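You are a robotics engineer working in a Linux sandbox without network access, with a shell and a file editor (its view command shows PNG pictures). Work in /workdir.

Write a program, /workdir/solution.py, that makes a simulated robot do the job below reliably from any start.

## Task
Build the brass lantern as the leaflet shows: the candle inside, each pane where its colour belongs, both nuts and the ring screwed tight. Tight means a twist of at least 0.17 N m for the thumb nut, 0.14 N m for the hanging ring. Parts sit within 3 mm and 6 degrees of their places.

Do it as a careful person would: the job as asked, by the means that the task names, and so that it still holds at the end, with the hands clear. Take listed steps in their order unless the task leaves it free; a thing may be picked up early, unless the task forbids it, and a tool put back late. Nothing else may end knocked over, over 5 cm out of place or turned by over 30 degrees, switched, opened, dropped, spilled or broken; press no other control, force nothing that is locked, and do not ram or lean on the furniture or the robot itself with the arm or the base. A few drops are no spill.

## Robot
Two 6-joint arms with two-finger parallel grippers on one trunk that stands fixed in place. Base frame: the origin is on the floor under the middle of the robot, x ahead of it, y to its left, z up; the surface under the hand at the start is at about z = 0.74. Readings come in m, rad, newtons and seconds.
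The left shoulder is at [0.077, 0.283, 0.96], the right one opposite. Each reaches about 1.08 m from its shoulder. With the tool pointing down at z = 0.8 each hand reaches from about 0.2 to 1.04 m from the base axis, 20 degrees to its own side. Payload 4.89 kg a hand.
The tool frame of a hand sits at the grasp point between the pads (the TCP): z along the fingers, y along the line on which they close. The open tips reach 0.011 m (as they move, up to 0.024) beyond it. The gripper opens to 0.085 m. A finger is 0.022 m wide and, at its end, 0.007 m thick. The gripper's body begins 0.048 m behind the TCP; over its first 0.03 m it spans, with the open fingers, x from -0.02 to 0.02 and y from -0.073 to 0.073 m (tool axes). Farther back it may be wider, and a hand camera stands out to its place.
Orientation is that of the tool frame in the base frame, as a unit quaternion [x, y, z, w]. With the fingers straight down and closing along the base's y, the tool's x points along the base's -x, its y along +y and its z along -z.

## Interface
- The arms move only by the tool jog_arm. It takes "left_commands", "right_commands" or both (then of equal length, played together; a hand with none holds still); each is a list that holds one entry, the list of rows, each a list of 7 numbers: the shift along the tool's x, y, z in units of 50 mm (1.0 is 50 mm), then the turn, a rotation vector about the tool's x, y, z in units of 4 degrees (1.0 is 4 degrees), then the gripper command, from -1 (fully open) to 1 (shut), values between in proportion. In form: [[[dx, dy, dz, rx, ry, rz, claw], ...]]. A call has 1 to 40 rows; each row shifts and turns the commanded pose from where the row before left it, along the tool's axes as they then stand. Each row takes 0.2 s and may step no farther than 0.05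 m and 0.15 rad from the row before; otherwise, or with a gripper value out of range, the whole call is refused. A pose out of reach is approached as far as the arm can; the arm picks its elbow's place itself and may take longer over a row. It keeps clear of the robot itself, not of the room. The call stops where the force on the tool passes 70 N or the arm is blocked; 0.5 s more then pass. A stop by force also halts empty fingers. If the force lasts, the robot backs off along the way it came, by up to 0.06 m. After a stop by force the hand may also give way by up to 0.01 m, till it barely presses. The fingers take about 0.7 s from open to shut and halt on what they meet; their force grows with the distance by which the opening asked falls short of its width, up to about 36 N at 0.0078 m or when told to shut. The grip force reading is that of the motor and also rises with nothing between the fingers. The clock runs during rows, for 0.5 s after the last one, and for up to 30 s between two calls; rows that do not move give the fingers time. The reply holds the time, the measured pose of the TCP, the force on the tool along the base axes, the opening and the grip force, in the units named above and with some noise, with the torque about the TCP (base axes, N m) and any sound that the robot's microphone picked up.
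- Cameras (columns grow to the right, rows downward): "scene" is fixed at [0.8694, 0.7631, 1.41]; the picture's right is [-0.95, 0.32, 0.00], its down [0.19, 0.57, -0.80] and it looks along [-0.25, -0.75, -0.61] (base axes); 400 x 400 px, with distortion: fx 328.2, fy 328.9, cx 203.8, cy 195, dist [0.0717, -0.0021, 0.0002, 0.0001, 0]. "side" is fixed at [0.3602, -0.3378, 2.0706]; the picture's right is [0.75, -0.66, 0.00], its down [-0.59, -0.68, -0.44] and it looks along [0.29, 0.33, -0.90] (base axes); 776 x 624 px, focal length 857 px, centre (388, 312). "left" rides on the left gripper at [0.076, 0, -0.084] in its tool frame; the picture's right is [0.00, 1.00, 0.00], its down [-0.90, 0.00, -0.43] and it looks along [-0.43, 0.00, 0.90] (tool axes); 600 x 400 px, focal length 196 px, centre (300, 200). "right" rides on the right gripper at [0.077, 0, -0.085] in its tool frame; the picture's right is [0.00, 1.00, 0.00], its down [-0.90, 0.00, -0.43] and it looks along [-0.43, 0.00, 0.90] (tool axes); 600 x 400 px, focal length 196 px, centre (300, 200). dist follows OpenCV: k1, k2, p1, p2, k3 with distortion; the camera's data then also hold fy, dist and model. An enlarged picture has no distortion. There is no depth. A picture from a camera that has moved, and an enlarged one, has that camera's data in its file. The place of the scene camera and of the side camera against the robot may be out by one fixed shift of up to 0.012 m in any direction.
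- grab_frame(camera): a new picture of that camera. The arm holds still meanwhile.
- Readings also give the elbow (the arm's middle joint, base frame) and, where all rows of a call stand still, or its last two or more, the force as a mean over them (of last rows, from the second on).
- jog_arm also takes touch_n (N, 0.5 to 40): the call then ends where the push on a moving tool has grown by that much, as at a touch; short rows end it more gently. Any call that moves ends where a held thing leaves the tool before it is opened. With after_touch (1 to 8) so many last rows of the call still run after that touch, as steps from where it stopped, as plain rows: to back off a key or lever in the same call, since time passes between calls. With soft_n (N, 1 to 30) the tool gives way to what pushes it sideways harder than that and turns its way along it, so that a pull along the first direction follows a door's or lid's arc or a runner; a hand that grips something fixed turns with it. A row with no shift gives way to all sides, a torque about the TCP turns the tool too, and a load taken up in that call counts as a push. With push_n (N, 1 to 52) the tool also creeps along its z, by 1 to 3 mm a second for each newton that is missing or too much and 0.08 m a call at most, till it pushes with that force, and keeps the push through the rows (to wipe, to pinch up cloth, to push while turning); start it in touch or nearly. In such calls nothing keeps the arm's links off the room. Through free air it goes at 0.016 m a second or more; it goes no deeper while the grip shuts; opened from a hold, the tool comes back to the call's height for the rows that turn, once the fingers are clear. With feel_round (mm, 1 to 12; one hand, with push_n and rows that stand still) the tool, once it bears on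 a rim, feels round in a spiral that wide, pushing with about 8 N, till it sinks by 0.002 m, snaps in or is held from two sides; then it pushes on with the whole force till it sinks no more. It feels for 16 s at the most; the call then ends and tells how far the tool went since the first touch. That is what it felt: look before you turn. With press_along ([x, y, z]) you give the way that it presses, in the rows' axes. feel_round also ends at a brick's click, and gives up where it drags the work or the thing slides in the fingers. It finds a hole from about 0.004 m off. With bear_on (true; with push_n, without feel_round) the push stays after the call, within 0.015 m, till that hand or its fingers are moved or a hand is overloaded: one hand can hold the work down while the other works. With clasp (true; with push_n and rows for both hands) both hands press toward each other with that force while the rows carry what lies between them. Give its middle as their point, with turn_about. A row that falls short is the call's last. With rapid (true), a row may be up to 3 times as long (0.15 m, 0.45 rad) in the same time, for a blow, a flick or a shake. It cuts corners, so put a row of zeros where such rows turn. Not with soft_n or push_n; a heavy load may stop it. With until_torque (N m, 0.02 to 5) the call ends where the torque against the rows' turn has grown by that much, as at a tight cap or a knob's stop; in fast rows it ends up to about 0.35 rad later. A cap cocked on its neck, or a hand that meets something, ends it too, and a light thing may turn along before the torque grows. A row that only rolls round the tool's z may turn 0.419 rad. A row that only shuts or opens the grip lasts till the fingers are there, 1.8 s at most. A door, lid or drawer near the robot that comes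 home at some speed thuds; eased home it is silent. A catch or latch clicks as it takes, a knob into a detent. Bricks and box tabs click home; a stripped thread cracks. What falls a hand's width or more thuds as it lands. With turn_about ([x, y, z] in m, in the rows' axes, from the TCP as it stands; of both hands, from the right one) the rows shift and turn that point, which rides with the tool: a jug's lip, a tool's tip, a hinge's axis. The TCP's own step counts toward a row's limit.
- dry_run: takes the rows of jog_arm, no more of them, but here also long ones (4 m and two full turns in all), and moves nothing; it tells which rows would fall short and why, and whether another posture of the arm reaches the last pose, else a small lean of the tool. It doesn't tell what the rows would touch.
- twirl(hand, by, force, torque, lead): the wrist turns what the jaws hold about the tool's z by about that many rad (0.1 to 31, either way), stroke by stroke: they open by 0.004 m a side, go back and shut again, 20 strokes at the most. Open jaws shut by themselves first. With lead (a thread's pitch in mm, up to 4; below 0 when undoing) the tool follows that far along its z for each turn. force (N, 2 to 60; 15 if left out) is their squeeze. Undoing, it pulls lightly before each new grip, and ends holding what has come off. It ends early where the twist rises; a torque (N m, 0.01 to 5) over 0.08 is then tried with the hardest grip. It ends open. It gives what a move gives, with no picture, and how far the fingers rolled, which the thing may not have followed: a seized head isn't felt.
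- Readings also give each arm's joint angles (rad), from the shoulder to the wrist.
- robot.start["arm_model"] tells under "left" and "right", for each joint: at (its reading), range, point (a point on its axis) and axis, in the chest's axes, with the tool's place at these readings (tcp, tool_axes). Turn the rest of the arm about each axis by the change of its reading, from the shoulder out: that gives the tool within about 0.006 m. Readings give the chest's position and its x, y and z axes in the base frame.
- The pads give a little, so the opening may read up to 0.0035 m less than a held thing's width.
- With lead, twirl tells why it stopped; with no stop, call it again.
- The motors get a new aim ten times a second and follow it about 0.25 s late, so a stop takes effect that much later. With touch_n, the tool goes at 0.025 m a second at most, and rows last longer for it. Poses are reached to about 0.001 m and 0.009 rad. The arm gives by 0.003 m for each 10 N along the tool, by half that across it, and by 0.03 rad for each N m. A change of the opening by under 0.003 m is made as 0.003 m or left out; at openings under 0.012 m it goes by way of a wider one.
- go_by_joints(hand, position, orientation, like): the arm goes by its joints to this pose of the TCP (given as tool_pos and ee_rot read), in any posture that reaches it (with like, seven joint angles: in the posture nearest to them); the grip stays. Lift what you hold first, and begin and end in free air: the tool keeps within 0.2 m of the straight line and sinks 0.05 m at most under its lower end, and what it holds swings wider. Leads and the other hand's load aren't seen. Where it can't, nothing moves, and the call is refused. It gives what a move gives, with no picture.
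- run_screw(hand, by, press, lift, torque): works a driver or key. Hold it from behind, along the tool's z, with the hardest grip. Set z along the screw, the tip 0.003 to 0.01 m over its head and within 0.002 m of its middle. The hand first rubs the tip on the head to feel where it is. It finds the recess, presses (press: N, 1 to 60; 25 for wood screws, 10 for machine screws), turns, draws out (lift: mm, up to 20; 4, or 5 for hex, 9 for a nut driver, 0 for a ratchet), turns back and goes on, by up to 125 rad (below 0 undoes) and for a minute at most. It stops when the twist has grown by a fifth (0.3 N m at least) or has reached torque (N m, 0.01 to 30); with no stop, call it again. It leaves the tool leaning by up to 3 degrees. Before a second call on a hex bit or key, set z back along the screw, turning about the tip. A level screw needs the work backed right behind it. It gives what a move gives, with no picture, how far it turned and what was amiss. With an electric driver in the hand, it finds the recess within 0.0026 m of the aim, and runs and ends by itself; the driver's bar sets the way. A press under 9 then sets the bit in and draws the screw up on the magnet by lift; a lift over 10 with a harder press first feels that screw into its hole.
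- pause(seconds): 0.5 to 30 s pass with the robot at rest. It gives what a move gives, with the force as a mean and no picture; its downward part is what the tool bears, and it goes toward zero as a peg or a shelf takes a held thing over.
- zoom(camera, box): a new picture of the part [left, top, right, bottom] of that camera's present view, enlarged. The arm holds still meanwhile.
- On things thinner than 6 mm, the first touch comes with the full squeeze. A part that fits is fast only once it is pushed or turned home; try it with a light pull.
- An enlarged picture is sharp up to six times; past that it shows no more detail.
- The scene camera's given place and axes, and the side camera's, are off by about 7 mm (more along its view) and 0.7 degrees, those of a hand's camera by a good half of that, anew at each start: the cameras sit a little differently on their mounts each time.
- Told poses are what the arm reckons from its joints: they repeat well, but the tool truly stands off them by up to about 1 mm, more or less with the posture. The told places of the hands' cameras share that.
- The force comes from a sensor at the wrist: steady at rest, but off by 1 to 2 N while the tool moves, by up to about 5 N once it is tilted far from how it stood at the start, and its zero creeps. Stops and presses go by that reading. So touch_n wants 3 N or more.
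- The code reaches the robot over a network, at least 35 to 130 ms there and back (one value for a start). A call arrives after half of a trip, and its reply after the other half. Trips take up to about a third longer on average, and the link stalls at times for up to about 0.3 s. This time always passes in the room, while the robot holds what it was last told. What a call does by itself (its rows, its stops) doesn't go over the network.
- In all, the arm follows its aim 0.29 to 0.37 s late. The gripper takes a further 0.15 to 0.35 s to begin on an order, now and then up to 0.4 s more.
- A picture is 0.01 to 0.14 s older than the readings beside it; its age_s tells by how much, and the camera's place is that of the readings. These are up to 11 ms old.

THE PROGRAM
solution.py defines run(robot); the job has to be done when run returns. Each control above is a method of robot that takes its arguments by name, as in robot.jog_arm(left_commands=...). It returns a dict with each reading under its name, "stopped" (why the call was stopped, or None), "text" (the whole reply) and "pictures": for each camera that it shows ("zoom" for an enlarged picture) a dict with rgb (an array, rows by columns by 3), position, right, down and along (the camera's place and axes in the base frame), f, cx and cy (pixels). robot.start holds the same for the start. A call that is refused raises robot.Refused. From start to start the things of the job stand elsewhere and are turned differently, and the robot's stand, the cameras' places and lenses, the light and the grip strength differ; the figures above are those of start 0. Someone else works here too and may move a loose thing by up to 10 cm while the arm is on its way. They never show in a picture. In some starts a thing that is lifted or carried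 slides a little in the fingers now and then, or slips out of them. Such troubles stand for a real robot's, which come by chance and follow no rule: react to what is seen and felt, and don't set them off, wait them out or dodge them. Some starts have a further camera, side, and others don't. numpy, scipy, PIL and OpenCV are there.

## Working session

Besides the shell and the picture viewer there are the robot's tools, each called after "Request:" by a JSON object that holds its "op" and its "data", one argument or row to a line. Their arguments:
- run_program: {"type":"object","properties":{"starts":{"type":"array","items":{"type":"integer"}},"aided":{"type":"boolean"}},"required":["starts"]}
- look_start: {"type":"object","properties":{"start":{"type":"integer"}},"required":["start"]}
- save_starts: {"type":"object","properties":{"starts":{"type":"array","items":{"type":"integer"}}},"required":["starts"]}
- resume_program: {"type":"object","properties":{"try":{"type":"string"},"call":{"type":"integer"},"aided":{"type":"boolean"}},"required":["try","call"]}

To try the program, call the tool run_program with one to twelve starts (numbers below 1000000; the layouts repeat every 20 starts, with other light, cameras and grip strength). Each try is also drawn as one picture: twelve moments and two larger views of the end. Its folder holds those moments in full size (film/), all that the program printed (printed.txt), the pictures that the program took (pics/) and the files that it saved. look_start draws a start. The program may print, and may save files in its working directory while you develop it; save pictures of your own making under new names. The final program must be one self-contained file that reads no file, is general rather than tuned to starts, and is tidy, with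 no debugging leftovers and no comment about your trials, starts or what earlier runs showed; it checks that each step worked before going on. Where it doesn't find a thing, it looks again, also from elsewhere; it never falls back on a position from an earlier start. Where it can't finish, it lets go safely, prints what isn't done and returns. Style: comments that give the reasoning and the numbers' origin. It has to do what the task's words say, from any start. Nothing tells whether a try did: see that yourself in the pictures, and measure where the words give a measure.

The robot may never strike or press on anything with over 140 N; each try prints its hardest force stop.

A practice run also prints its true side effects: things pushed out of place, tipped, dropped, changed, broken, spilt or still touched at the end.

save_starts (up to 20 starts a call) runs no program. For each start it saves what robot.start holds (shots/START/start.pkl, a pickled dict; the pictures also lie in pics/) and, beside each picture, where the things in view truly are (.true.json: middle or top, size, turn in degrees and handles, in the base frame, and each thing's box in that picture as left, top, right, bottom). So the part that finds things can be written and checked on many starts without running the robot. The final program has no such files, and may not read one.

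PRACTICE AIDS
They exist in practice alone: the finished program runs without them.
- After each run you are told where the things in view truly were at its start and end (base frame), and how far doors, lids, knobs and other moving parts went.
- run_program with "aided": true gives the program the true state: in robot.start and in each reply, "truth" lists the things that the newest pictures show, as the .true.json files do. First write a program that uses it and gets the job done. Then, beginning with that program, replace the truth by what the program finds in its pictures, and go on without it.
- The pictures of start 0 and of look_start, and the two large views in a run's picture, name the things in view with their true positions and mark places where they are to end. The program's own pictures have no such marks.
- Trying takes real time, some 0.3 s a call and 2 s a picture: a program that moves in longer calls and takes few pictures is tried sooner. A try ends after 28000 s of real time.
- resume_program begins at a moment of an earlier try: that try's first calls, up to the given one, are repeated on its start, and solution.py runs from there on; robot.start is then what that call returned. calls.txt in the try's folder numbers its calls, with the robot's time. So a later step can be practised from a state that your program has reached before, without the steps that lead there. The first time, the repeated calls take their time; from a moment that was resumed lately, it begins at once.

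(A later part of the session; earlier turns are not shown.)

Request:
{"op": "run_program", "data": {
  "starts": [411033,422237,433327,444401,455515,466622,477705,488806,499909,511110,522211,533314]
}}

```text
start 411033: the program ran to its end; ended at 1095 s after 518 calls; force stops 0; side effects: none; picture: runs/028_start411033/film.png
truly, at the start (base frame, m): lantern frame middle [0.61, 0.029, 0.814], turned 18.0 degrees; green pane middle [0.634, 0.333, 0.802], turned -91.0 degrees; red pane middle [0.633, 0.258, 0.802], turned -91.0 degrees; blue pane middle [0.632, 0.183, 0.802], turned -91.0 degrees; red pane middle [0.708, -0.149, 0.802], turned -87.0 degrees; blue pane middle [0.712, -0.224, 0.802], turned -87.0 degrees; green pane middle [0.716, -0.299, 0.802], turned -87.0 degrees; pillar candle middle [0.538, 0.22, 0.776], turned 96.0 degrees; lantern roof middle [0.506, -0.388, 0.781], turned 37.0 degrees; thumb nut middle [0.503, 0.294, 0.755], turned -167.0 degrees; thumb nut middle [0.807, 0.267, 0.755], turned 87.0 degrees; hanging ring middle [0.446, -0.003, 0.748], turned 37.0 degrees; pane rack middle [0.712, -0.224, 0.753], turned -87.0 degrees; pane rack middle [0.633, 0.258, 0.753], turned -91.0 degrees; leaflet middle [0.9, -0.038, 0.873], turned -80.0 degrees
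truly, at the end (base frame, m): lantern frame middle [0.609, 0.029, 0.814], turned 18.0 degrees; green pane middle [0.593, 0.077, 0.818], turned -162.0 degrees; red pane middle [0.642, 0.066, 0.818], turned -42.0 degrees; blue pane middle [0.56, 0.039, 0.818], turned -102.0 degrees; red pane middle [0.576, -0.009, 0.818], turned 138.0 degrees; blue pane middle [0.658, 0.018, 0.818], turned -102.0 degrees; green pane middle [0.625, -0.018, 0.818], turned 18.0 degrees; pillar candle middle [0.609, 0.029, 0.8], turned 69.0 degrees; lantern roof middle [0.609, 0.029, 0.915], turned 18.0 degrees; thumb nut middle [0.685, 0.054, 0.892], turned 174.0 degrees; thumb nut middle [0.533, 0.004, 0.892], turned 57.0 degrees; hanging ring middle [0.609, 0.029, 0.972], turned 35.0 degrees; pane rack middle [0.633, 0.258, 0.753], turned -91.0 degrees
The nut took 0.32 N m (0.17 is asked).
The nut took 0.32 N m (0.17 is asked).
The ring took 0.24 N m (0.14 is asked).
The lantern is built.

start 422237: the program ran to its end; ended at 1043 s after 506 calls; force stops 0; side effects: none; picture: runs/028_start422237/film.png
truly, at the start (base frame, m): lantern frame middle [0.706, 0.015, 0.814], turned 120.0 degrees; green pane middle [0.778, 0.329, 0.802], turned -122.0 degrees; red pane middle [0.738, 0.265, 0.802], turned -122.0 degrees; blue pane middle [0.698, 0.202, 0.802], turned -122.0 degrees; red pane middle [0.815, -0.204, 0.802], turned -101.0 degrees; blue pane middle [0.8, -0.277, 0.802], turned -101.0 degrees; green pane middle [0.786, -0.351, 0.802], turned -101.0 degrees; pillar candle middle [0.884, 0.167, 0.776], turned 105.0 degrees; lantern roof middle [0.623, -0.396, 0.781], turned -24.0 degrees; thumb nut middle [0.567, -0.018, 0.755], turned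 -36.0 degrees; thumb nut middle [0.884, 0.062, 0.755], turned -149.0 degrees; hanging ring middle [0.896, -0.005, 0.748], turned -177.0 degrees; pane rack middle [0.738, 0.265, 0.753], turned -122.0 degrees; pane rack middle [0.8, -0.277, 0.753], turned -101.0 degrees
truly, at the end (base frame, m): lantern frame middle [0.706, 0.015, 0.814], turned 120.0 degrees; green pane middle [0.75, 0.04, 0.818], turned 120.0 degrees; red pane middle [0.663, 0.04, 0.818], turned -120.0 degrees; blue pane middle [0.706, 0.065, 0.818], turned -180.0 degrees; red pane middle [0.75, -0.01, 0.818], turned -120.0 degrees; blue pane middle [0.706, -0.036, 0.818], turned -180.0 degrees; green pane middle [0.663, -0.011, 0.818], turned 120.0 degrees; pillar candle middle [0.706, 0.015, 0.8], turned 120.0 degrees; lantern roof middle [0.706, 0.016, 0.915], turned -60.0 degrees; thumb nut middle [0.746, -0.054, 0.892], turned -148.0 degrees; thumb nut middle [0.666, 0.084, 0.892], turned 144.0 degrees; hanging ring middle [0.706, 0.016, 0.972], turned 62.0 degrees
The nut took 0.33 N m (0.17 is asked).
The nut took 0.35 N m (0.17 is asked).
The ring took 0.25 N m (0.14 is asked).
The lantern is built.

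start 433327: the program ran to its end; ended at 1104 s after 560 calls; force stops 0; side effects: none; picture: runs/028_start433327/film.png
truly, at the start (base frame, m): lantern frame middle [0.696, -0.002, 0.814], turned 2.0 degrees; green pane middle [0.736, 0.375, 0.802], turned -68.0 degrees; red pane middle [0.764, 0.305, 0.802], turned -68.0 degrees; blue pane middle [0.792, 0.235, 0.802], turned -68.0 degrees; red pane middle [0.779, -0.214, 0.802], turned -71.0 degrees; blue pane middle [0.803, -0.285, 0.802], turned -71.0 degrees; green pane middle [0.827, -0.356, 0.802], turned -71.0 degrees; pillar candle middle [0.542, -0.102, 0.776], turned -44.0 degrees; lantern roof middle [0.578, -0.343, 0.781], turned 77.0 degrees; thumb nut middle [0.782, 0.125, 0.755], turned -38.0 degrees; thumb nut middle [0.659, 0.242, 0.755], turned -59.0 degrees; hanging ring middle [0.691, -0.136, 0.748], turned -86.0 degrees; pane rack middle [0.764, 0.305, 0.753], turned -68.0 degrees; pane rack middle [0.803, -0.285, 0.753], turned -71.0 degrees; leaflet middle [0.971, 0.059, 0.873], turned -92.0 degrees
truly, at the end (base frame, m): lantern frame middle [0.697, -0.002, 0.814], turned 2.0 degrees; green pane middle [0.696, 0.049, 0.818], turned 2.0 degrees; red pane middle [0.74, 0.025, 0.818], turned -58.0 degrees; blue pane middle [0.654, 0.023, 0.818], turned 62.0 degrees; red pane middle [0.655, -0.028, 0.818], turned -58.0 degrees; blue pane middle [0.741, -0.025, 0.818], turned 62.0 degrees; green pane middle [0.698, -0.052, 0.818], turned 2.0 degrees; pillar candle middle [0.697, -0.002, 0.8], turned -58.0 degrees; lantern roof middle [0.698, -0.002, 0.915], turned -178.0 degrees; thumb nut middle [0.617, -0.004, 0.892], turned -82.0 degrees; thumb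 nut middle [0.777, 0.001, 0.892], turned -93.0 degrees; hanging ring middle [0.698, -0.002, 0.972], turned -55.0 degrees
Looking again, because the ring slipped out of the right hand.
The nut took 0.22 N m (0.17 is asked).
The nut took 0.26 N m (0.17 is asked).
The ring took 0.23 N m (0.14 is asked).
The lantern is built.

start 444401: the program ran to its end; ended at 1041 s after 519 calls; force stops 0; side effects: none; picture: runs/028_start444401/film.png
truly, at the start (base frame, m): lantern frame middle [0.689, 0.058, 0.814], turned 4.0 degrees; green pane middle [0.754, 0.342, 0.802], turned -69.0 degrees; red pane middle [0.781, 0.272, 0.802], turned -69.0 degrees; blue pane middle [0.808, 0.202, 0.802], turned -69.0 degrees; red pane middle [0.783, -0.107, 0.802], turned -73.0 degrees; blue pane middle [0.805, -0.178, 0.802], turned -73.0 degrees; green pane middle [0.827, -0.25, 0.802], turned -73.0 degrees; pillar candle middle [0.538, 0.215, 0.776], turned 173.0 degrees; lantern roof middle [0.632, -0.198, 0.781], turned 179.0 degrees; thumb nut middle [0.609, 0.207, 0.755], turned 0.0 degrees; thumb nut middle [0.655, 0.407, 0.755], turned -156.0 degrees; hanging ring middle [0.639, -0.097, 0.748], turned 99.0 degrees; pane rack middle [0.781, 0.272, 0.753], turned -69.0 degrees; pane rack middle [0.805, -0.178, 0.753], turned -73.0 degrees; leaflet middle [1.019, 0.063, 0.873], turned -88.0 degrees
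truly, at the end (base frame, m): lantern frame middle [0.69, 0.058, 0.814], turned 4.0 degrees; green pane middle [0.686, 0.108, 0.818], turned 5.0 degrees; red pane middle [0.73, 0.086, 0.818], turned -55.0 degrees; blue pane middle [0.645, 0.079, 0.818], turned 64.0 degrees; red pane middle [0.649, 0.029, 0.818], turned -55.0 degrees; blue pane middle [0.735, 0.036, 0.818], turned 65.0 degrees; green pane middle [0.694, 0.008, 0.818], turned 5.0 degrees; pillar candle middle [0.69, 0.058, 0.8], turned -167.0 degrees; lantern roof middle [0.69, 0.057, 0.915], turned -175.0 degrees; thumb nut middle [0.769, 0.064, 0.892], turned -21.0 degrees; thumb nut middle [0.61, 0.051, 0.892], turned 162.0 degrees; hanging ring middle [0.69, 0.057, 0.972], turned 125.0 degrees
The nut took 0.37 N m (0.17 is asked).
The nut took 0.28 N m (0.17 is asked).
The ring took 0.25 N m (0.14 is asked).
The lantern is built.

start 455515: the program ran to its end; ended at 1171 s after 541 calls; force stops 0; side effects: none; picture: runs/028_start455515/film.png
truly, at the start (base frame, m): lantern frame middle [0.593, 0.124, 0.814], turned -85.0 degrees; green pane middle [0.739, 0.393, 0.802], turned -94.0 degrees; red pane middle [0.734, 0.319, 0.802], turned -94.0 degrees; blue pane middle [0.728, 0.244, 0.802], turned -94.0 degrees; red pane middle [0.734, -0.075, 0.802], turned -78.0 degrees; blue pane middle [0.749, -0.149, 0.802], turned -78.0 degrees; green pane middle [0.765, -0.222, 0.802], turned -78.0 degrees; pillar candle middle [0.767, 0.069, 0.776], turned 164.0 degrees; lantern roof middle [0.561, -0.276, 0.781], turned 173.0 degrees; thumb nut middle [0.611, 0.305, 0.755], turned 51.0 degrees; thumb nut middle [0.595, 0.252, 0.755], turned 99.0 degrees; hanging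 ring middle [0.587, -0.041, 0.748], turned -43.0 degrees; pane rack middle [0.734, 0.319, 0.753], turned -94.0 degrees; pane rack middle [0.749, -0.149, 0.753], turned -78.0 degrees
truly, at the end (base frame, m): lantern frame middle [0.594, 0.124, 0.814], turned -86.0 degrees; green pane middle [0.645, 0.127, 0.818], turned 94.0 degrees; red pane middle [0.623, 0.082, 0.818], turned -146.0 degrees; blue pane middle [0.616, 0.17, 0.818], turned 154.0 degrees; red pane middle [0.566, 0.165, 0.818], turned 34.0 degrees; blue pane middle [0.573, 0.078, 0.818], turned -26.0 degrees; green pane middle [0.544, 0.12, 0.818], turned 94.0 degrees; pillar candle middle [0.594, 0.124, 0.8], turned 153.0 degrees; lantern roof middle [0.594, 0.124, 0.915], turned -86.0 degrees; thumb nut middle [0.6, 0.044, 0.892], turned -55.0 degrees; thumb nut middle [0.588, 0.203, 0.892], turned 112.0 degrees; hanging ring middle [0.594, 0.124, 0.972], turned 37.0 degrees
Looking again, because the left hand closed to 0.0 mm instead of 24 mm.
The nut took 0.29 N m (0.17 is asked).
The nut took 0.34 N m (0.17 is asked).
The ring took 0.26 N m (0.14 is asked).
The lantern is built.

start 466622: the program ran to its end; ended at 1025 s after 527 calls; force stops 0; side effects: none; picture: runs/028_start466622/film.png
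truly, at the start (base frame, m): lantern frame middle [0.542, 0.104, 0.814], turned 158.0 degrees; green pane middle [0.607, 0.419, 0.802], turned -55.0 degrees; red pane middle [0.65, 0.357, 0.802], turned -55.0 degrees; blue pane middle [0.693, 0.296, 0.802], turned -55.0 degrees; red pane middle [0.731, -0.029, 0.802], turned -95.0 degrees; blue pane middle [0.724, -0.103, 0.802], turned -95.0 degrees; green pane middle [0.718, -0.178, 0.802], turned -95.0 degrees; pillar candle middle [0.748, 0.199, 0.776], turned 179.0 degrees; lantern roof middle [0.634, -0.367, 0.781], turned -98.0 degrees; thumb nut middle [0.76, 0.143, 0.755], turned -74.0 degrees; thumb nut middle [0.446, 0.378, 0.755], turned -94.0 degrees; hanging ring middle [0.631, -0.117, 0.748], turned -76.0 degrees; pane rack middle [0.65, 0.357, 0.753], turned -55.0 degrees; pane rack middle [0.724, -0.103, 0.753], turned -95.0 degrees
truly, at the end (base frame, m): lantern frame middle [0.542, 0.103, 0.814], turned 158.0 degrees; green pane middle [0.561, 0.149, 0.818], turned -22.0 degrees; red pane middle [0.493, 0.097, 0.818], turned -82.0 degrees; blue pane middle [0.512, 0.143, 0.818], turned 37.0 degrees; red pane middle [0.592, 0.11, 0.818], turned -83.0 degrees; blue pane middle [0.573, 0.064, 0.818], turned -142.0 degrees; green pane middle [0.524, 0.057, 0.818], turned 158.0 degrees; pillar candle middle [0.542, 0.103, 0.8], turned 157.0 degrees; lantern roof middle [0.542, 0.104, 0.915], turned -22.0 degrees; thumb nut middle [0.468, 0.134, 0.892], turned -103.0 degrees; thumb nut middle [0.616, 0.073, 0.892], turned -152.0 degrees; hanging ring middle [0.542, 0.104, 0.972], turned -80.0 degrees; pane rack middle [0.65, 0.358, 0.753], turned -55.0 degrees
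Looking again, because the ring is not where it was.
The nut took 0.24 N m (0.17 is asked).
The nut took 0.34 N m (0.17 is asked).
The ring took 0.26 N m (0.14 is asked).
The lantern is built.

start 477705: the program ran to its end; ended at 1166 s after 535 calls; force stops 0; side effects: none; picture: runs/028_start477705/film.png
truly, at the start (base frame, m): lantern frame middle [0.721, -0.056, 0.814], turned -70.0 degrees; green pane middle [0.728, 0.287, 0.802], turned -110.0 degrees; red pane middle [0.702, 0.216, 0.802], turned -110.0 degrees; blue pane middle [0.676, 0.146, 0.802], turned -110.0 degrees; red pane middle [0.761, -0.214, 0.802], turned -94.0 degrees; blue pane middle [0.756, -0.289, 0.802], turned -94.0 degrees; green pane middle [0.751, -0.364, 0.802], turned -94.0 degrees; pillar candle middle [0.541, -0.091, 0.776], turned -68.0 degrees; lantern roof middle [0.612, -0.311, 0.781], turned -82.0 degrees; thumb nut middle [0.859, 0.226, 0.755], turned 161.0 degrees; thumb nut middle [0.538, -0.035, 0.755], turned 111.0 degrees; hanging ring middle [0.777, -0.461, 0.748], turned 62.0 degrees; pane rack middle [0.702, 0.216, 0.753], turned -110.0 degrees; pane rack middle [0.756, -0.289, 0.753], turned -94.0 degrees
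truly, at the end (base frame, m): lantern frame middle [0.721, -0.057, 0.814], turned -70.0 degrees; green pane middle [0.674, -0.074, 0.818], turned 110.0 degrees; red pane middle [0.683, -0.023, 0.818], turned -130.0 degrees; blue pane middle [0.731, -0.007, 0.818], turned 170.0 degrees; red pane middle [0.759, -0.089, 0.818], turned -130.0 degrees; blue pane middle [0.713, -0.106, 0.818], turned 170.0 degrees; green pane middle [0.768, -0.04, 0.818], turned -70.0 degrees; pillar candle middle [0.721, -0.056, 0.8], turned -93.0 degrees; lantern roof middle [0.721, -0.057, 0.915], turned -70.0 degrees; thumb nut middle [0.694, 0.019, 0.892], turned 102.0 degrees; thumb nut middle [0.748, -0.132, 0.892], turned 8.0 degrees; hanging ring middle [0.721, -0.057, 0.972], turned -124.0 degrees
Looking again, because the left hand closed to 0.0 mm instead of 24 mm.
The nut took 0.28 N m (0.17 is asked).
The nut took 0.25 N m (0.17 is asked).
The ring took 0.24 N m (0.14 is asked).
The lantern is built.

start 488806: the program ran to its end; ended at 1054 s after 508 calls; force stops 0; side effects: none; picture: runs/028_start488806/film.png
truly, at the start (base frame, m): lantern frame middle [0.641, -0.008, 0.814], turned 99.0 degrees; green pane middle [0.63, 0.294, 0.802], turned -68.0 degrees; red pane middle [0.658, 0.225, 0.802], turned -68.0 degrees; blue pane middle [0.687, 0.155, 0.802], turned -68.0 degrees; red pane middle [0.73, -0.192, 0.802], turned -95.0 degrees; blue pane middle [0.723, -0.267, 0.802], turned -95.0 degrees; green pane middle [0.716, -0.341, 0.802], turned -95.0 degrees; pillar candle middle [0.481, 0.182, 0.776], turned 6.0 degrees; lantern roof middle [0.56, -0.354, 0.781], turned 95.0 degrees; thumb nut middle [0.598, 0.418, 0.755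], turned 159.0 degrees; thumb nut middle [0.5, 0.028, 0.755], turned -107.0 degrees; hanging ring middle [0.524, -0.142, 0.748], turned -99.0 degrees; pane rack middle [0.723, -0.267, 0.753], turned -95.0 degrees; pane rack middle [0.658, 0.225, 0.753], turned -68.0 degrees; leaflet middle [0.915, -0.069, 0.873], turned -79.0 degrees
truly, at the end (base frame, m): lantern frame middle [0.641, -0.007, 0.814], turned 98.0 degrees; green pane middle [0.69, 0.001, 0.818], turned -82.0 degrees; red pane middle [0.61, 0.033, 0.818], turned 38.0 degrees; blue pane middle [0.659, 0.039, 0.818], turned -21.0 degrees; red pane middle [0.673, -0.046, 0.818], turned -141.0 degrees; blue pane middle [0.623, -0.053, 0.818], turned 158.0 degrees; green pane middle [0.592, -0.015, 0.818], turned -82.0 degrees; pillar candle middle [0.641, -0.008, 0.8], turned 1.0 degrees; lantern roof middle [0.641, -0.007, 0.915], turned 98.0 degrees; thumb nut middle [0.629, 0.072, 0.892], turned 57.0 degrees; thumb nut middle [0.653, -0.086, 0.892], turned -71.0 degrees; hanging ring middle [0.641, -0.007, 0.972], turned -138.0 degrees
The nut took 0.28 N m (0.17 is asked).
The nut took 0.29 N m (0.17 is asked).
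The ring took 0.25 N m (0.14 is asked).
The lantern is built.

start 499909: the program ran to its end; ended at 1118 s after 520 calls; force stops 0; side effects: none; picture: runs/028_start499909/film.png
truly, at the start (base frame, m): lantern frame middle [0.626, 0.16, 0.814], turned -87.0 degrees; green pane middle [0.79, 0.502, 0.802], turned -85.0 degrees; red pane middle [0.797, 0.427, 0.802], turned -85.0 degrees; blue pane middle [0.804, 0.352, 0.802], turned -85.0 degrees; red pane middle [0.763, -0.081, 0.802], turned -95.0 degrees; blue pane middle [0.757, -0.155, 0.802], turned -95.0 degrees; green pane middle [0.751, -0.23, 0.802], turned -95.0 degrees; pillar candle middle [0.524, 0.315, 0.776], turned 77.0 degrees; lantern roof middle [0.608, -0.139, 0.781], turned 65.0 degrees; thumb nut middle [0.822, 0.246, 0.755], turned -174.0 degrees; thumb nut middle [0.778, 0.61, 0.755], turned 23.0 degrees; hanging ring middle [0.828, 0.148, 0.748], turned 133.0 degrees; pane rack middle [0.757, -0.155, 0.753], turned -95.0 degrees; pane rack middle [0.797, 0.427, 0.753], turned -85.0 degrees
truly, at the end (base frame, m): lantern frame middle [0.626, 0.16, 0.814], turned -87.0 degrees; green pane middle [0.676, 0.163, 0.818], turned 93.0 degrees; red pane middle [0.654, 0.118, 0.818], turned -147.0 degrees; blue pane middle [0.648, 0.205, 0.818], turned -27.0 degrees; red pane middle [0.599, 0.202, 0.818], turned 33.0 degrees; blue pane middle [0.603, 0.116, 0.818], turned 153.0 degrees; green pane middle [0.575, 0.157, 0.818], turned -87.0 degrees; pillar candle middle [0.626, 0.161, 0.8], turned 51.0 degrees; lantern roof middle [0.626, 0.16, 0.915], turned 93.0 degrees; thumb nut middle [0.63, 0.08, 0.892], turned 90.0 degrees; thumb nut middle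 [0.622, 0.24, 0.892], turned -101.0 degrees; hanging ring middle [0.626, 0.16, 0.972], turned 36.0 degrees
Looking again, because the roof slipped out of the left hand.
The nut took 0.37 N m (0.17 is asked).
The nut took 0.38 N m (0.17 is asked).
The ring took 0.25 N m (0.14 is asked).
The lantern is built.

start 511110: the program ran to its end; ended at 1020 s after 499 calls; force stops 0; side effects: none; picture: runs/028_start511110/film.png
truly, at the start (base frame, m): lantern frame middle [0.798, 0.062, 0.814], turned 8.0 degrees; green pane middle [0.733, 0.351, 0.802], turned -82.0 degrees; red pane middle [0.744, 0.277, 0.802], turned -82.0 degrees; blue pane middle [0.754, 0.203, 0.802], turned -82.0 degrees; red pane middle [0.86, -0.124, 0.802], turned -101.0 degrees; blue pane middle [0.845, -0.197, 0.802], turned -101.0 degrees; green pane middle [0.831, -0.271, 0.802], turned -101.0 degrees; pillar candle middle [0.601, -0.019, 0.776], turned -1.0 degrees; lantern roof middle [0.613, -0.334, 0.781], turned 97.0 degrees; thumb nut middle [0.66, -0.08, 0.755], turned 164.0 degrees; thumb nut middle [0.56, 0.135, 0.755], turned 137.0 degrees; hanging ring middle [0.734, -0.081, 0.748], turned -157.0 degrees; pane rack middle [0.744, 0.277, 0.753], turned -82.0 degrees
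truly, at the end (base frame, m): lantern frame middle [0.798, 0.063, 0.814], turned 8.0 degrees; green pane middle [0.791, 0.112, 0.818], turned 8.0 degrees; red pane middle [0.838, 0.094, 0.818], turned -52.0 degrees; blue pane middle [0.845, 0.045, 0.818], turned 68.0 degrees; red pane middle [0.758, 0.032, 0.818], turned 129.0 degrees; blue pane middle [0.752, 0.081, 0.818], turned -111.0 degrees; green pane middle [0.806, 0.013, 0.818], turned -171.0 degrees; pillar candle middle [0.798, 0.063, 0.8], turned 35.0 degrees; lantern roof middle [0.798, 0.063, 0.915], turned -171.0 degrees; thumb nut middle [0.719, 0.051, 0.892], turned 149.0 degrees; thumb nut middle [0.878, 0.075, 0.892], turned 111.0 degrees; hanging ring middle [0.798, 0.063, 0.972], turned 133.0 degrees
The nut took 0.38 N m (0.17 is asked).
The nut took 0.30 N m (0.17 is asked).
The ring took 0.25 N m (0.14 is asked).
The lantern is built.

start 522211: the program ran to its end; ended at 1095 s after 511 calls; force stops 0; side effects: none; picture: runs/028_start522211/film.png
truly, at the start (base frame, m): lantern frame middle [0.756, 0.108, 0.814], turned -130.0 degrees; green pane middle [0.894, 0.468, 0.802], turned -101.0 degrees; red pane middle [0.879, 0.395, 0.802], turned -101.0 degrees; blue pane middle [0.864, 0.321, 0.802], turned -101.0 degrees; red pane middle [0.901, -0.087, 0.802], turned -111.0 degrees; blue pane middle [0.874, -0.157, 0.802], turned -111.0 degrees; green pane middle [0.846, -0.227, 0.802], turned -111.0 degrees; pillar candle middle [0.591, 0.077, 0.776], turned 111.0 degrees; lantern roof middle [0.698, -0.165, 0.781], turned 76.0 degrees; thumb nut middle [0.906, 0.054, 0.755], turned -121.0 degrees; thumb nut middle [0.604, 0.231, 0.755], turned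 -22.0 degrees; hanging ring middle [0.704, 0.305, 0.748], turned 153.0 degrees; pane rack middle [0.879, 0.395, 0.753], turned -101.0 degrees; pane rack middle [0.874, -0.157, 0.753], turned -111.0 degrees
truly, at the end (base frame, m): lantern frame middle [0.756, 0.107, 0.814], turned -130.0 degrees; green pane middle [0.794, 0.075, 0.818], turned -130.0 degrees; red pane middle [0.765, 0.156, 0.818], turned 170.0 degrees; blue pane middle [0.803, 0.124, 0.818], turned 110.0 degrees; red pane middle [0.747, 0.057, 0.818], turned 170.0 degrees; blue pane middle [0.709, 0.09, 0.818], turned -70.0 degrees; green pane middle [0.718, 0.139, 0.818], turned -130.0 degrees; pillar candle middle [0.756, 0.106, 0.8], turned 116.0 degrees; lantern roof middle [0.756, 0.107, 0.915], turned 50.0 degrees; thumb nut middle [0.704, 0.046, 0.892], turned -46.0 degrees; thumb nut middle [0.807, 0.168, 0.892], turned -8.0 degrees; hanging ring middle [0.756, 0.107, 0.972], turned -9.0 degrees
The nut took 0.28 N m (0.17 is asked).
The nut took 0.32 N m (0.17 is asked).
The ring took 0.23 N m (0.14 is asked).
The lantern is built.

start 533314: the program ran to its end; ended at 1033 s after 508 calls; force stops 0; side effects: none; picture: runs/028_start533314/film.png
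truly, at the start (base frame, m): lantern frame middle [0.514, 0.117, 0.814], turned -171.0 degrees; green pane middle [0.716, 0.39, 0.802], turned -74.0 degrees; red pane middle [0.738, 0.318, 0.802], turned -74.0 degrees; blue pane middle [0.759, 0.246, 0.802], turned -74.0 degrees; red pane middle [0.724, -0.023, 0.802], turned -78.0 degrees; blue pane middle [0.74, -0.097, 0.802], turned -78.0 degrees; green pane middle [0.756, -0.17, 0.802], turned -78.0 degrees; pillar candle middle [0.632, 0.239, 0.776], turned 122.0 degrees; lantern roof middle [0.685, -0.394, 0.781], turned 56.0 degrees; thumb nut middle [0.562, 0.237, 0.755], turned -98.0 degrees; thumb nut middle [0.604, 0.302, 0.755], turned -3.0 degrees; hanging ring middle [0.546, -0.026, 0.748], turned -97.0 degrees; pane rack middle [0.74, -0.097, 0.753], turned -78.0 degrees; pane rack middle [0.738, 0.318, 0.753], turned -74.0 degrees; leaflet middle [0.924, 0.021, 0.873], turned -93.0 degrees
truly, at the end (base frame, m): lantern frame middle [0.513, 0.116, 0.814], turned -171.0 degrees; green pane middle [0.505, 0.166, 0.818], turned 9.0 degrees; red pane middle [0.552, 0.147, 0.818], turned -51.0 degrees; blue pane middle [0.466, 0.135, 0.818], turned 69.0 degrees; red pane middle [0.473, 0.085, 0.818], turned -51.0 degrees; blue pane middle [0.56, 0.098, 0.818], turned -111.0 degrees; green pane middle [0.521, 0.066, 0.818], turned 8.0 degrees; pillar candle middle [0.513, 0.117, 0.8], turned 131.0 degrees; lantern roof middle [0.513, 0.117, 0.915], turned -171.0 degrees; thumb nut middle [0.434, 0.104, 0.892], turned -139.0 degrees; thumb nut middle [0.592, 0.128, 0.892], turned -33.0 degrees; hanging ring middle [0.513, 0.117, 0.972], turned 131.0 degrees
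The nut took 0.35 N m (0.17 is asked).
The nut took 0.34 N m (0.17 is asked).
The ring took 0.27 N m (0.14 is asked).
The lantern is built.
```

```bash
cd /workdir && export OMP_NUM_THREADS=1 && cp solution.py old/final_028.py && rm -rf old/src_run028 && cp -r src old/src_run028 && (timeout 550 python /tmp/r5.py /tmp/a28.pkl runs/028_* 2>&1 | tail -40)
```

```text
028_start411033 0.74 0/43/0 | 0.75 0/0/49 | 0.78 53/0/0 | 0.79 0/0/29 | 0.82 27/0/0 | 0.77 0/17/0
028_start422237 0.70 4/0/40 | 0.74 44/0/0 | 0.74 0/18/0 | 0.79 0/80/0 | 0.78 0/0/75 | 0.75 80/0/0
028_start433327 0.65 0/24/0 | 0.74 6/0/33 | 0.73 22/0/0 | 0.79 0/0/97 | 0.79 76/0/0 | 0.80 0/66/0
028_start444401 0.73 0/32/0 | 0.74 0/0/53 | 0.74 61/0/0 | 0.65 0/0/89 | 0.72 88/0/0 | 0.66 0/68/0
028_start455515 0.75 0/30/0 | 0.78 1/0/54 | 0.78 55/0/0 | 0.74 0/0/56 | 0.69 44/0/0 | 0.69 0/42/0
028_start466622 0.83 3/0/71 | 0.83 54/0/0 | 0.81 0/38/0 | 0.76 0/54/0 | 0.73 0/0/63 | 0.77 62/0/0
028_start477705 0.77 0/0/39 | 0.78 39/0/0 | 0.78 0/38/0 | 0.66 0/59/0 | 0.77 0/0/67 | 0.81 58/0/0
028_start488806 0.77 1/0/53 | 0.80 55/0/0 | 0.73 0/30/0 | 0.77 0/56/0 | 0.79 0/0/62 | 0.78 57/0/0
028_start499909 0.80 1/0/58 | 0.84 76/0/0 | 0.81 0/58/0 | 0.75 0/60/0 | 0.77 0/0/71 | 0.80 78/0/0
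028_start511110 0.70 3/0/72 | 0.82 66/0/0 | 0.73 0/56/0 | 0.81 0/76/0 | 0.82 0/0/92 | 0.73 76/0/0
028_start522211 0.81 0/0/59 | 0.81 52/0/0 | 0.70 0/41/0 | 0.82 0/85/0 | 0.83 0/0/81 | 0.82 83/0/0
028_start533314 0.79 4/0/80 | 0.82 65/0/0 | 0.80 0/50/0 | 0.74 0/53/0 | 0.71 0/0/57 | 0.78 59/0/0
```

View /workdir/runs/028_start499909/film.png

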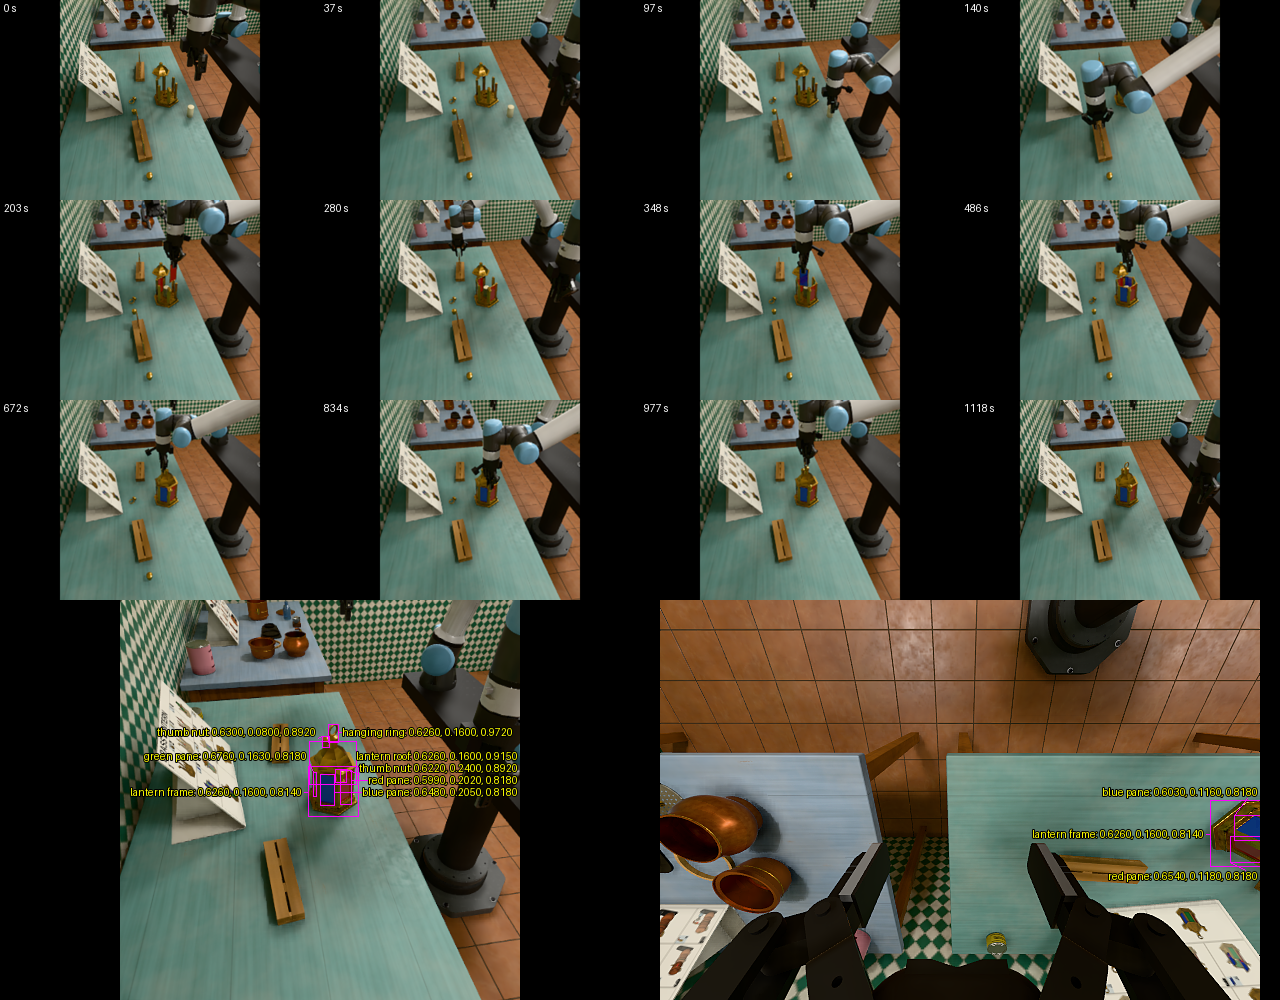

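```bash
cd /workdir && ls runs/028_start455515 runs/028_start455515/film | head -40; for s in 455515 477705; do echo == $s; grep -n -i "width: 0.000\|gripper_width.: 0.000" runs/028_start$s/calls.txt | head -3; head -c 600 runs/028_start$s/calls.txt; done
```

```text
runs/028_start455515:
calls.txt
film
film.png
pics
printed.txt
solution.py

runs/028_start455515/film:
00_0s.png
01_36s.png
02_99s.png
03_143s.png
04_206s.png
05_288s.png
06_358s.png
07_501s.png
08_693s.png
09_857s.png
10_1009s.png
11_1171s.png
== 455515
1 1.6 s jog_arm
2 2.9 s jog_arm
3 5.1 s jog_arm
4 8.1 s jog_arm
5 10.0 s jog_arm
6 10.1 s grab_frame
7 12.3 s jog_arm
8 12.4 s grab_frame
9 15.0 s jog_arm
10 15.1 s grab_frame
11 17.2 s jog_arm
12 17.3 s grab_frame
13 19.3 s jog_arm
14 19.4 s grab_frame
15 22.0 s jog_arm
16 24.1 s jog_arm
17 24.2 s grab_frame
18 26.4 s jog_arm
19 26.6 s grab_frame
20 29.3 s jog_arm
21 29.4 s grab_frame
22 31.6 s jog_arm
23 31.8 s grab_frame
24 33.9 s jog_arm
25 34.0 s grab_frame
26 36.4 s jog_arm
27 44.5 s jog_arm
28 44.6 s zoom
29 47.8 s jog_arm
30 47.9 s zoom
31 51.1 s jog_arm
32 51.2 s zoom
33 55.6 s jog_ar== 477705
1 1.6 s jog_arm
2 3.0 s jog_arm
3 5.6 s jog_arm
4 8.0 s jog_arm
5 10.1 s jog_arm
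6 10.2 s grab_frame
7 12.4 s jog_arm
8 12.5 s grab_frame
9 15.3 s jog_arm
10 15.4 s grab_frame
11 17.7 s jog_arm
12 17.8 s grab_frame
13 20.0 s jog_arm
14 20.1 s grab_frame
15 22.5 s jog_arm
16 24.7 s jog_arm
17 24.9 s grab_frame
18 27.1 s jog_arm
19 27.2 s grab_frame
20 30.0 s jog_arm
21 30.1 s grab_frame
22 32.1 s jog_arm
23 32.2 s grab_frame
24 34.5 s jog_arm
25 34.6 s grab_frame
26 37.2 s jog_arm
27 45.1 s jog_arm
28 45.2 s zoom
29 48.4 s jog_arm
30 48.5 s zoom
31 51.9 s jog_arm
32 52.0 s zoom
33 56.0 s jog_ar
```

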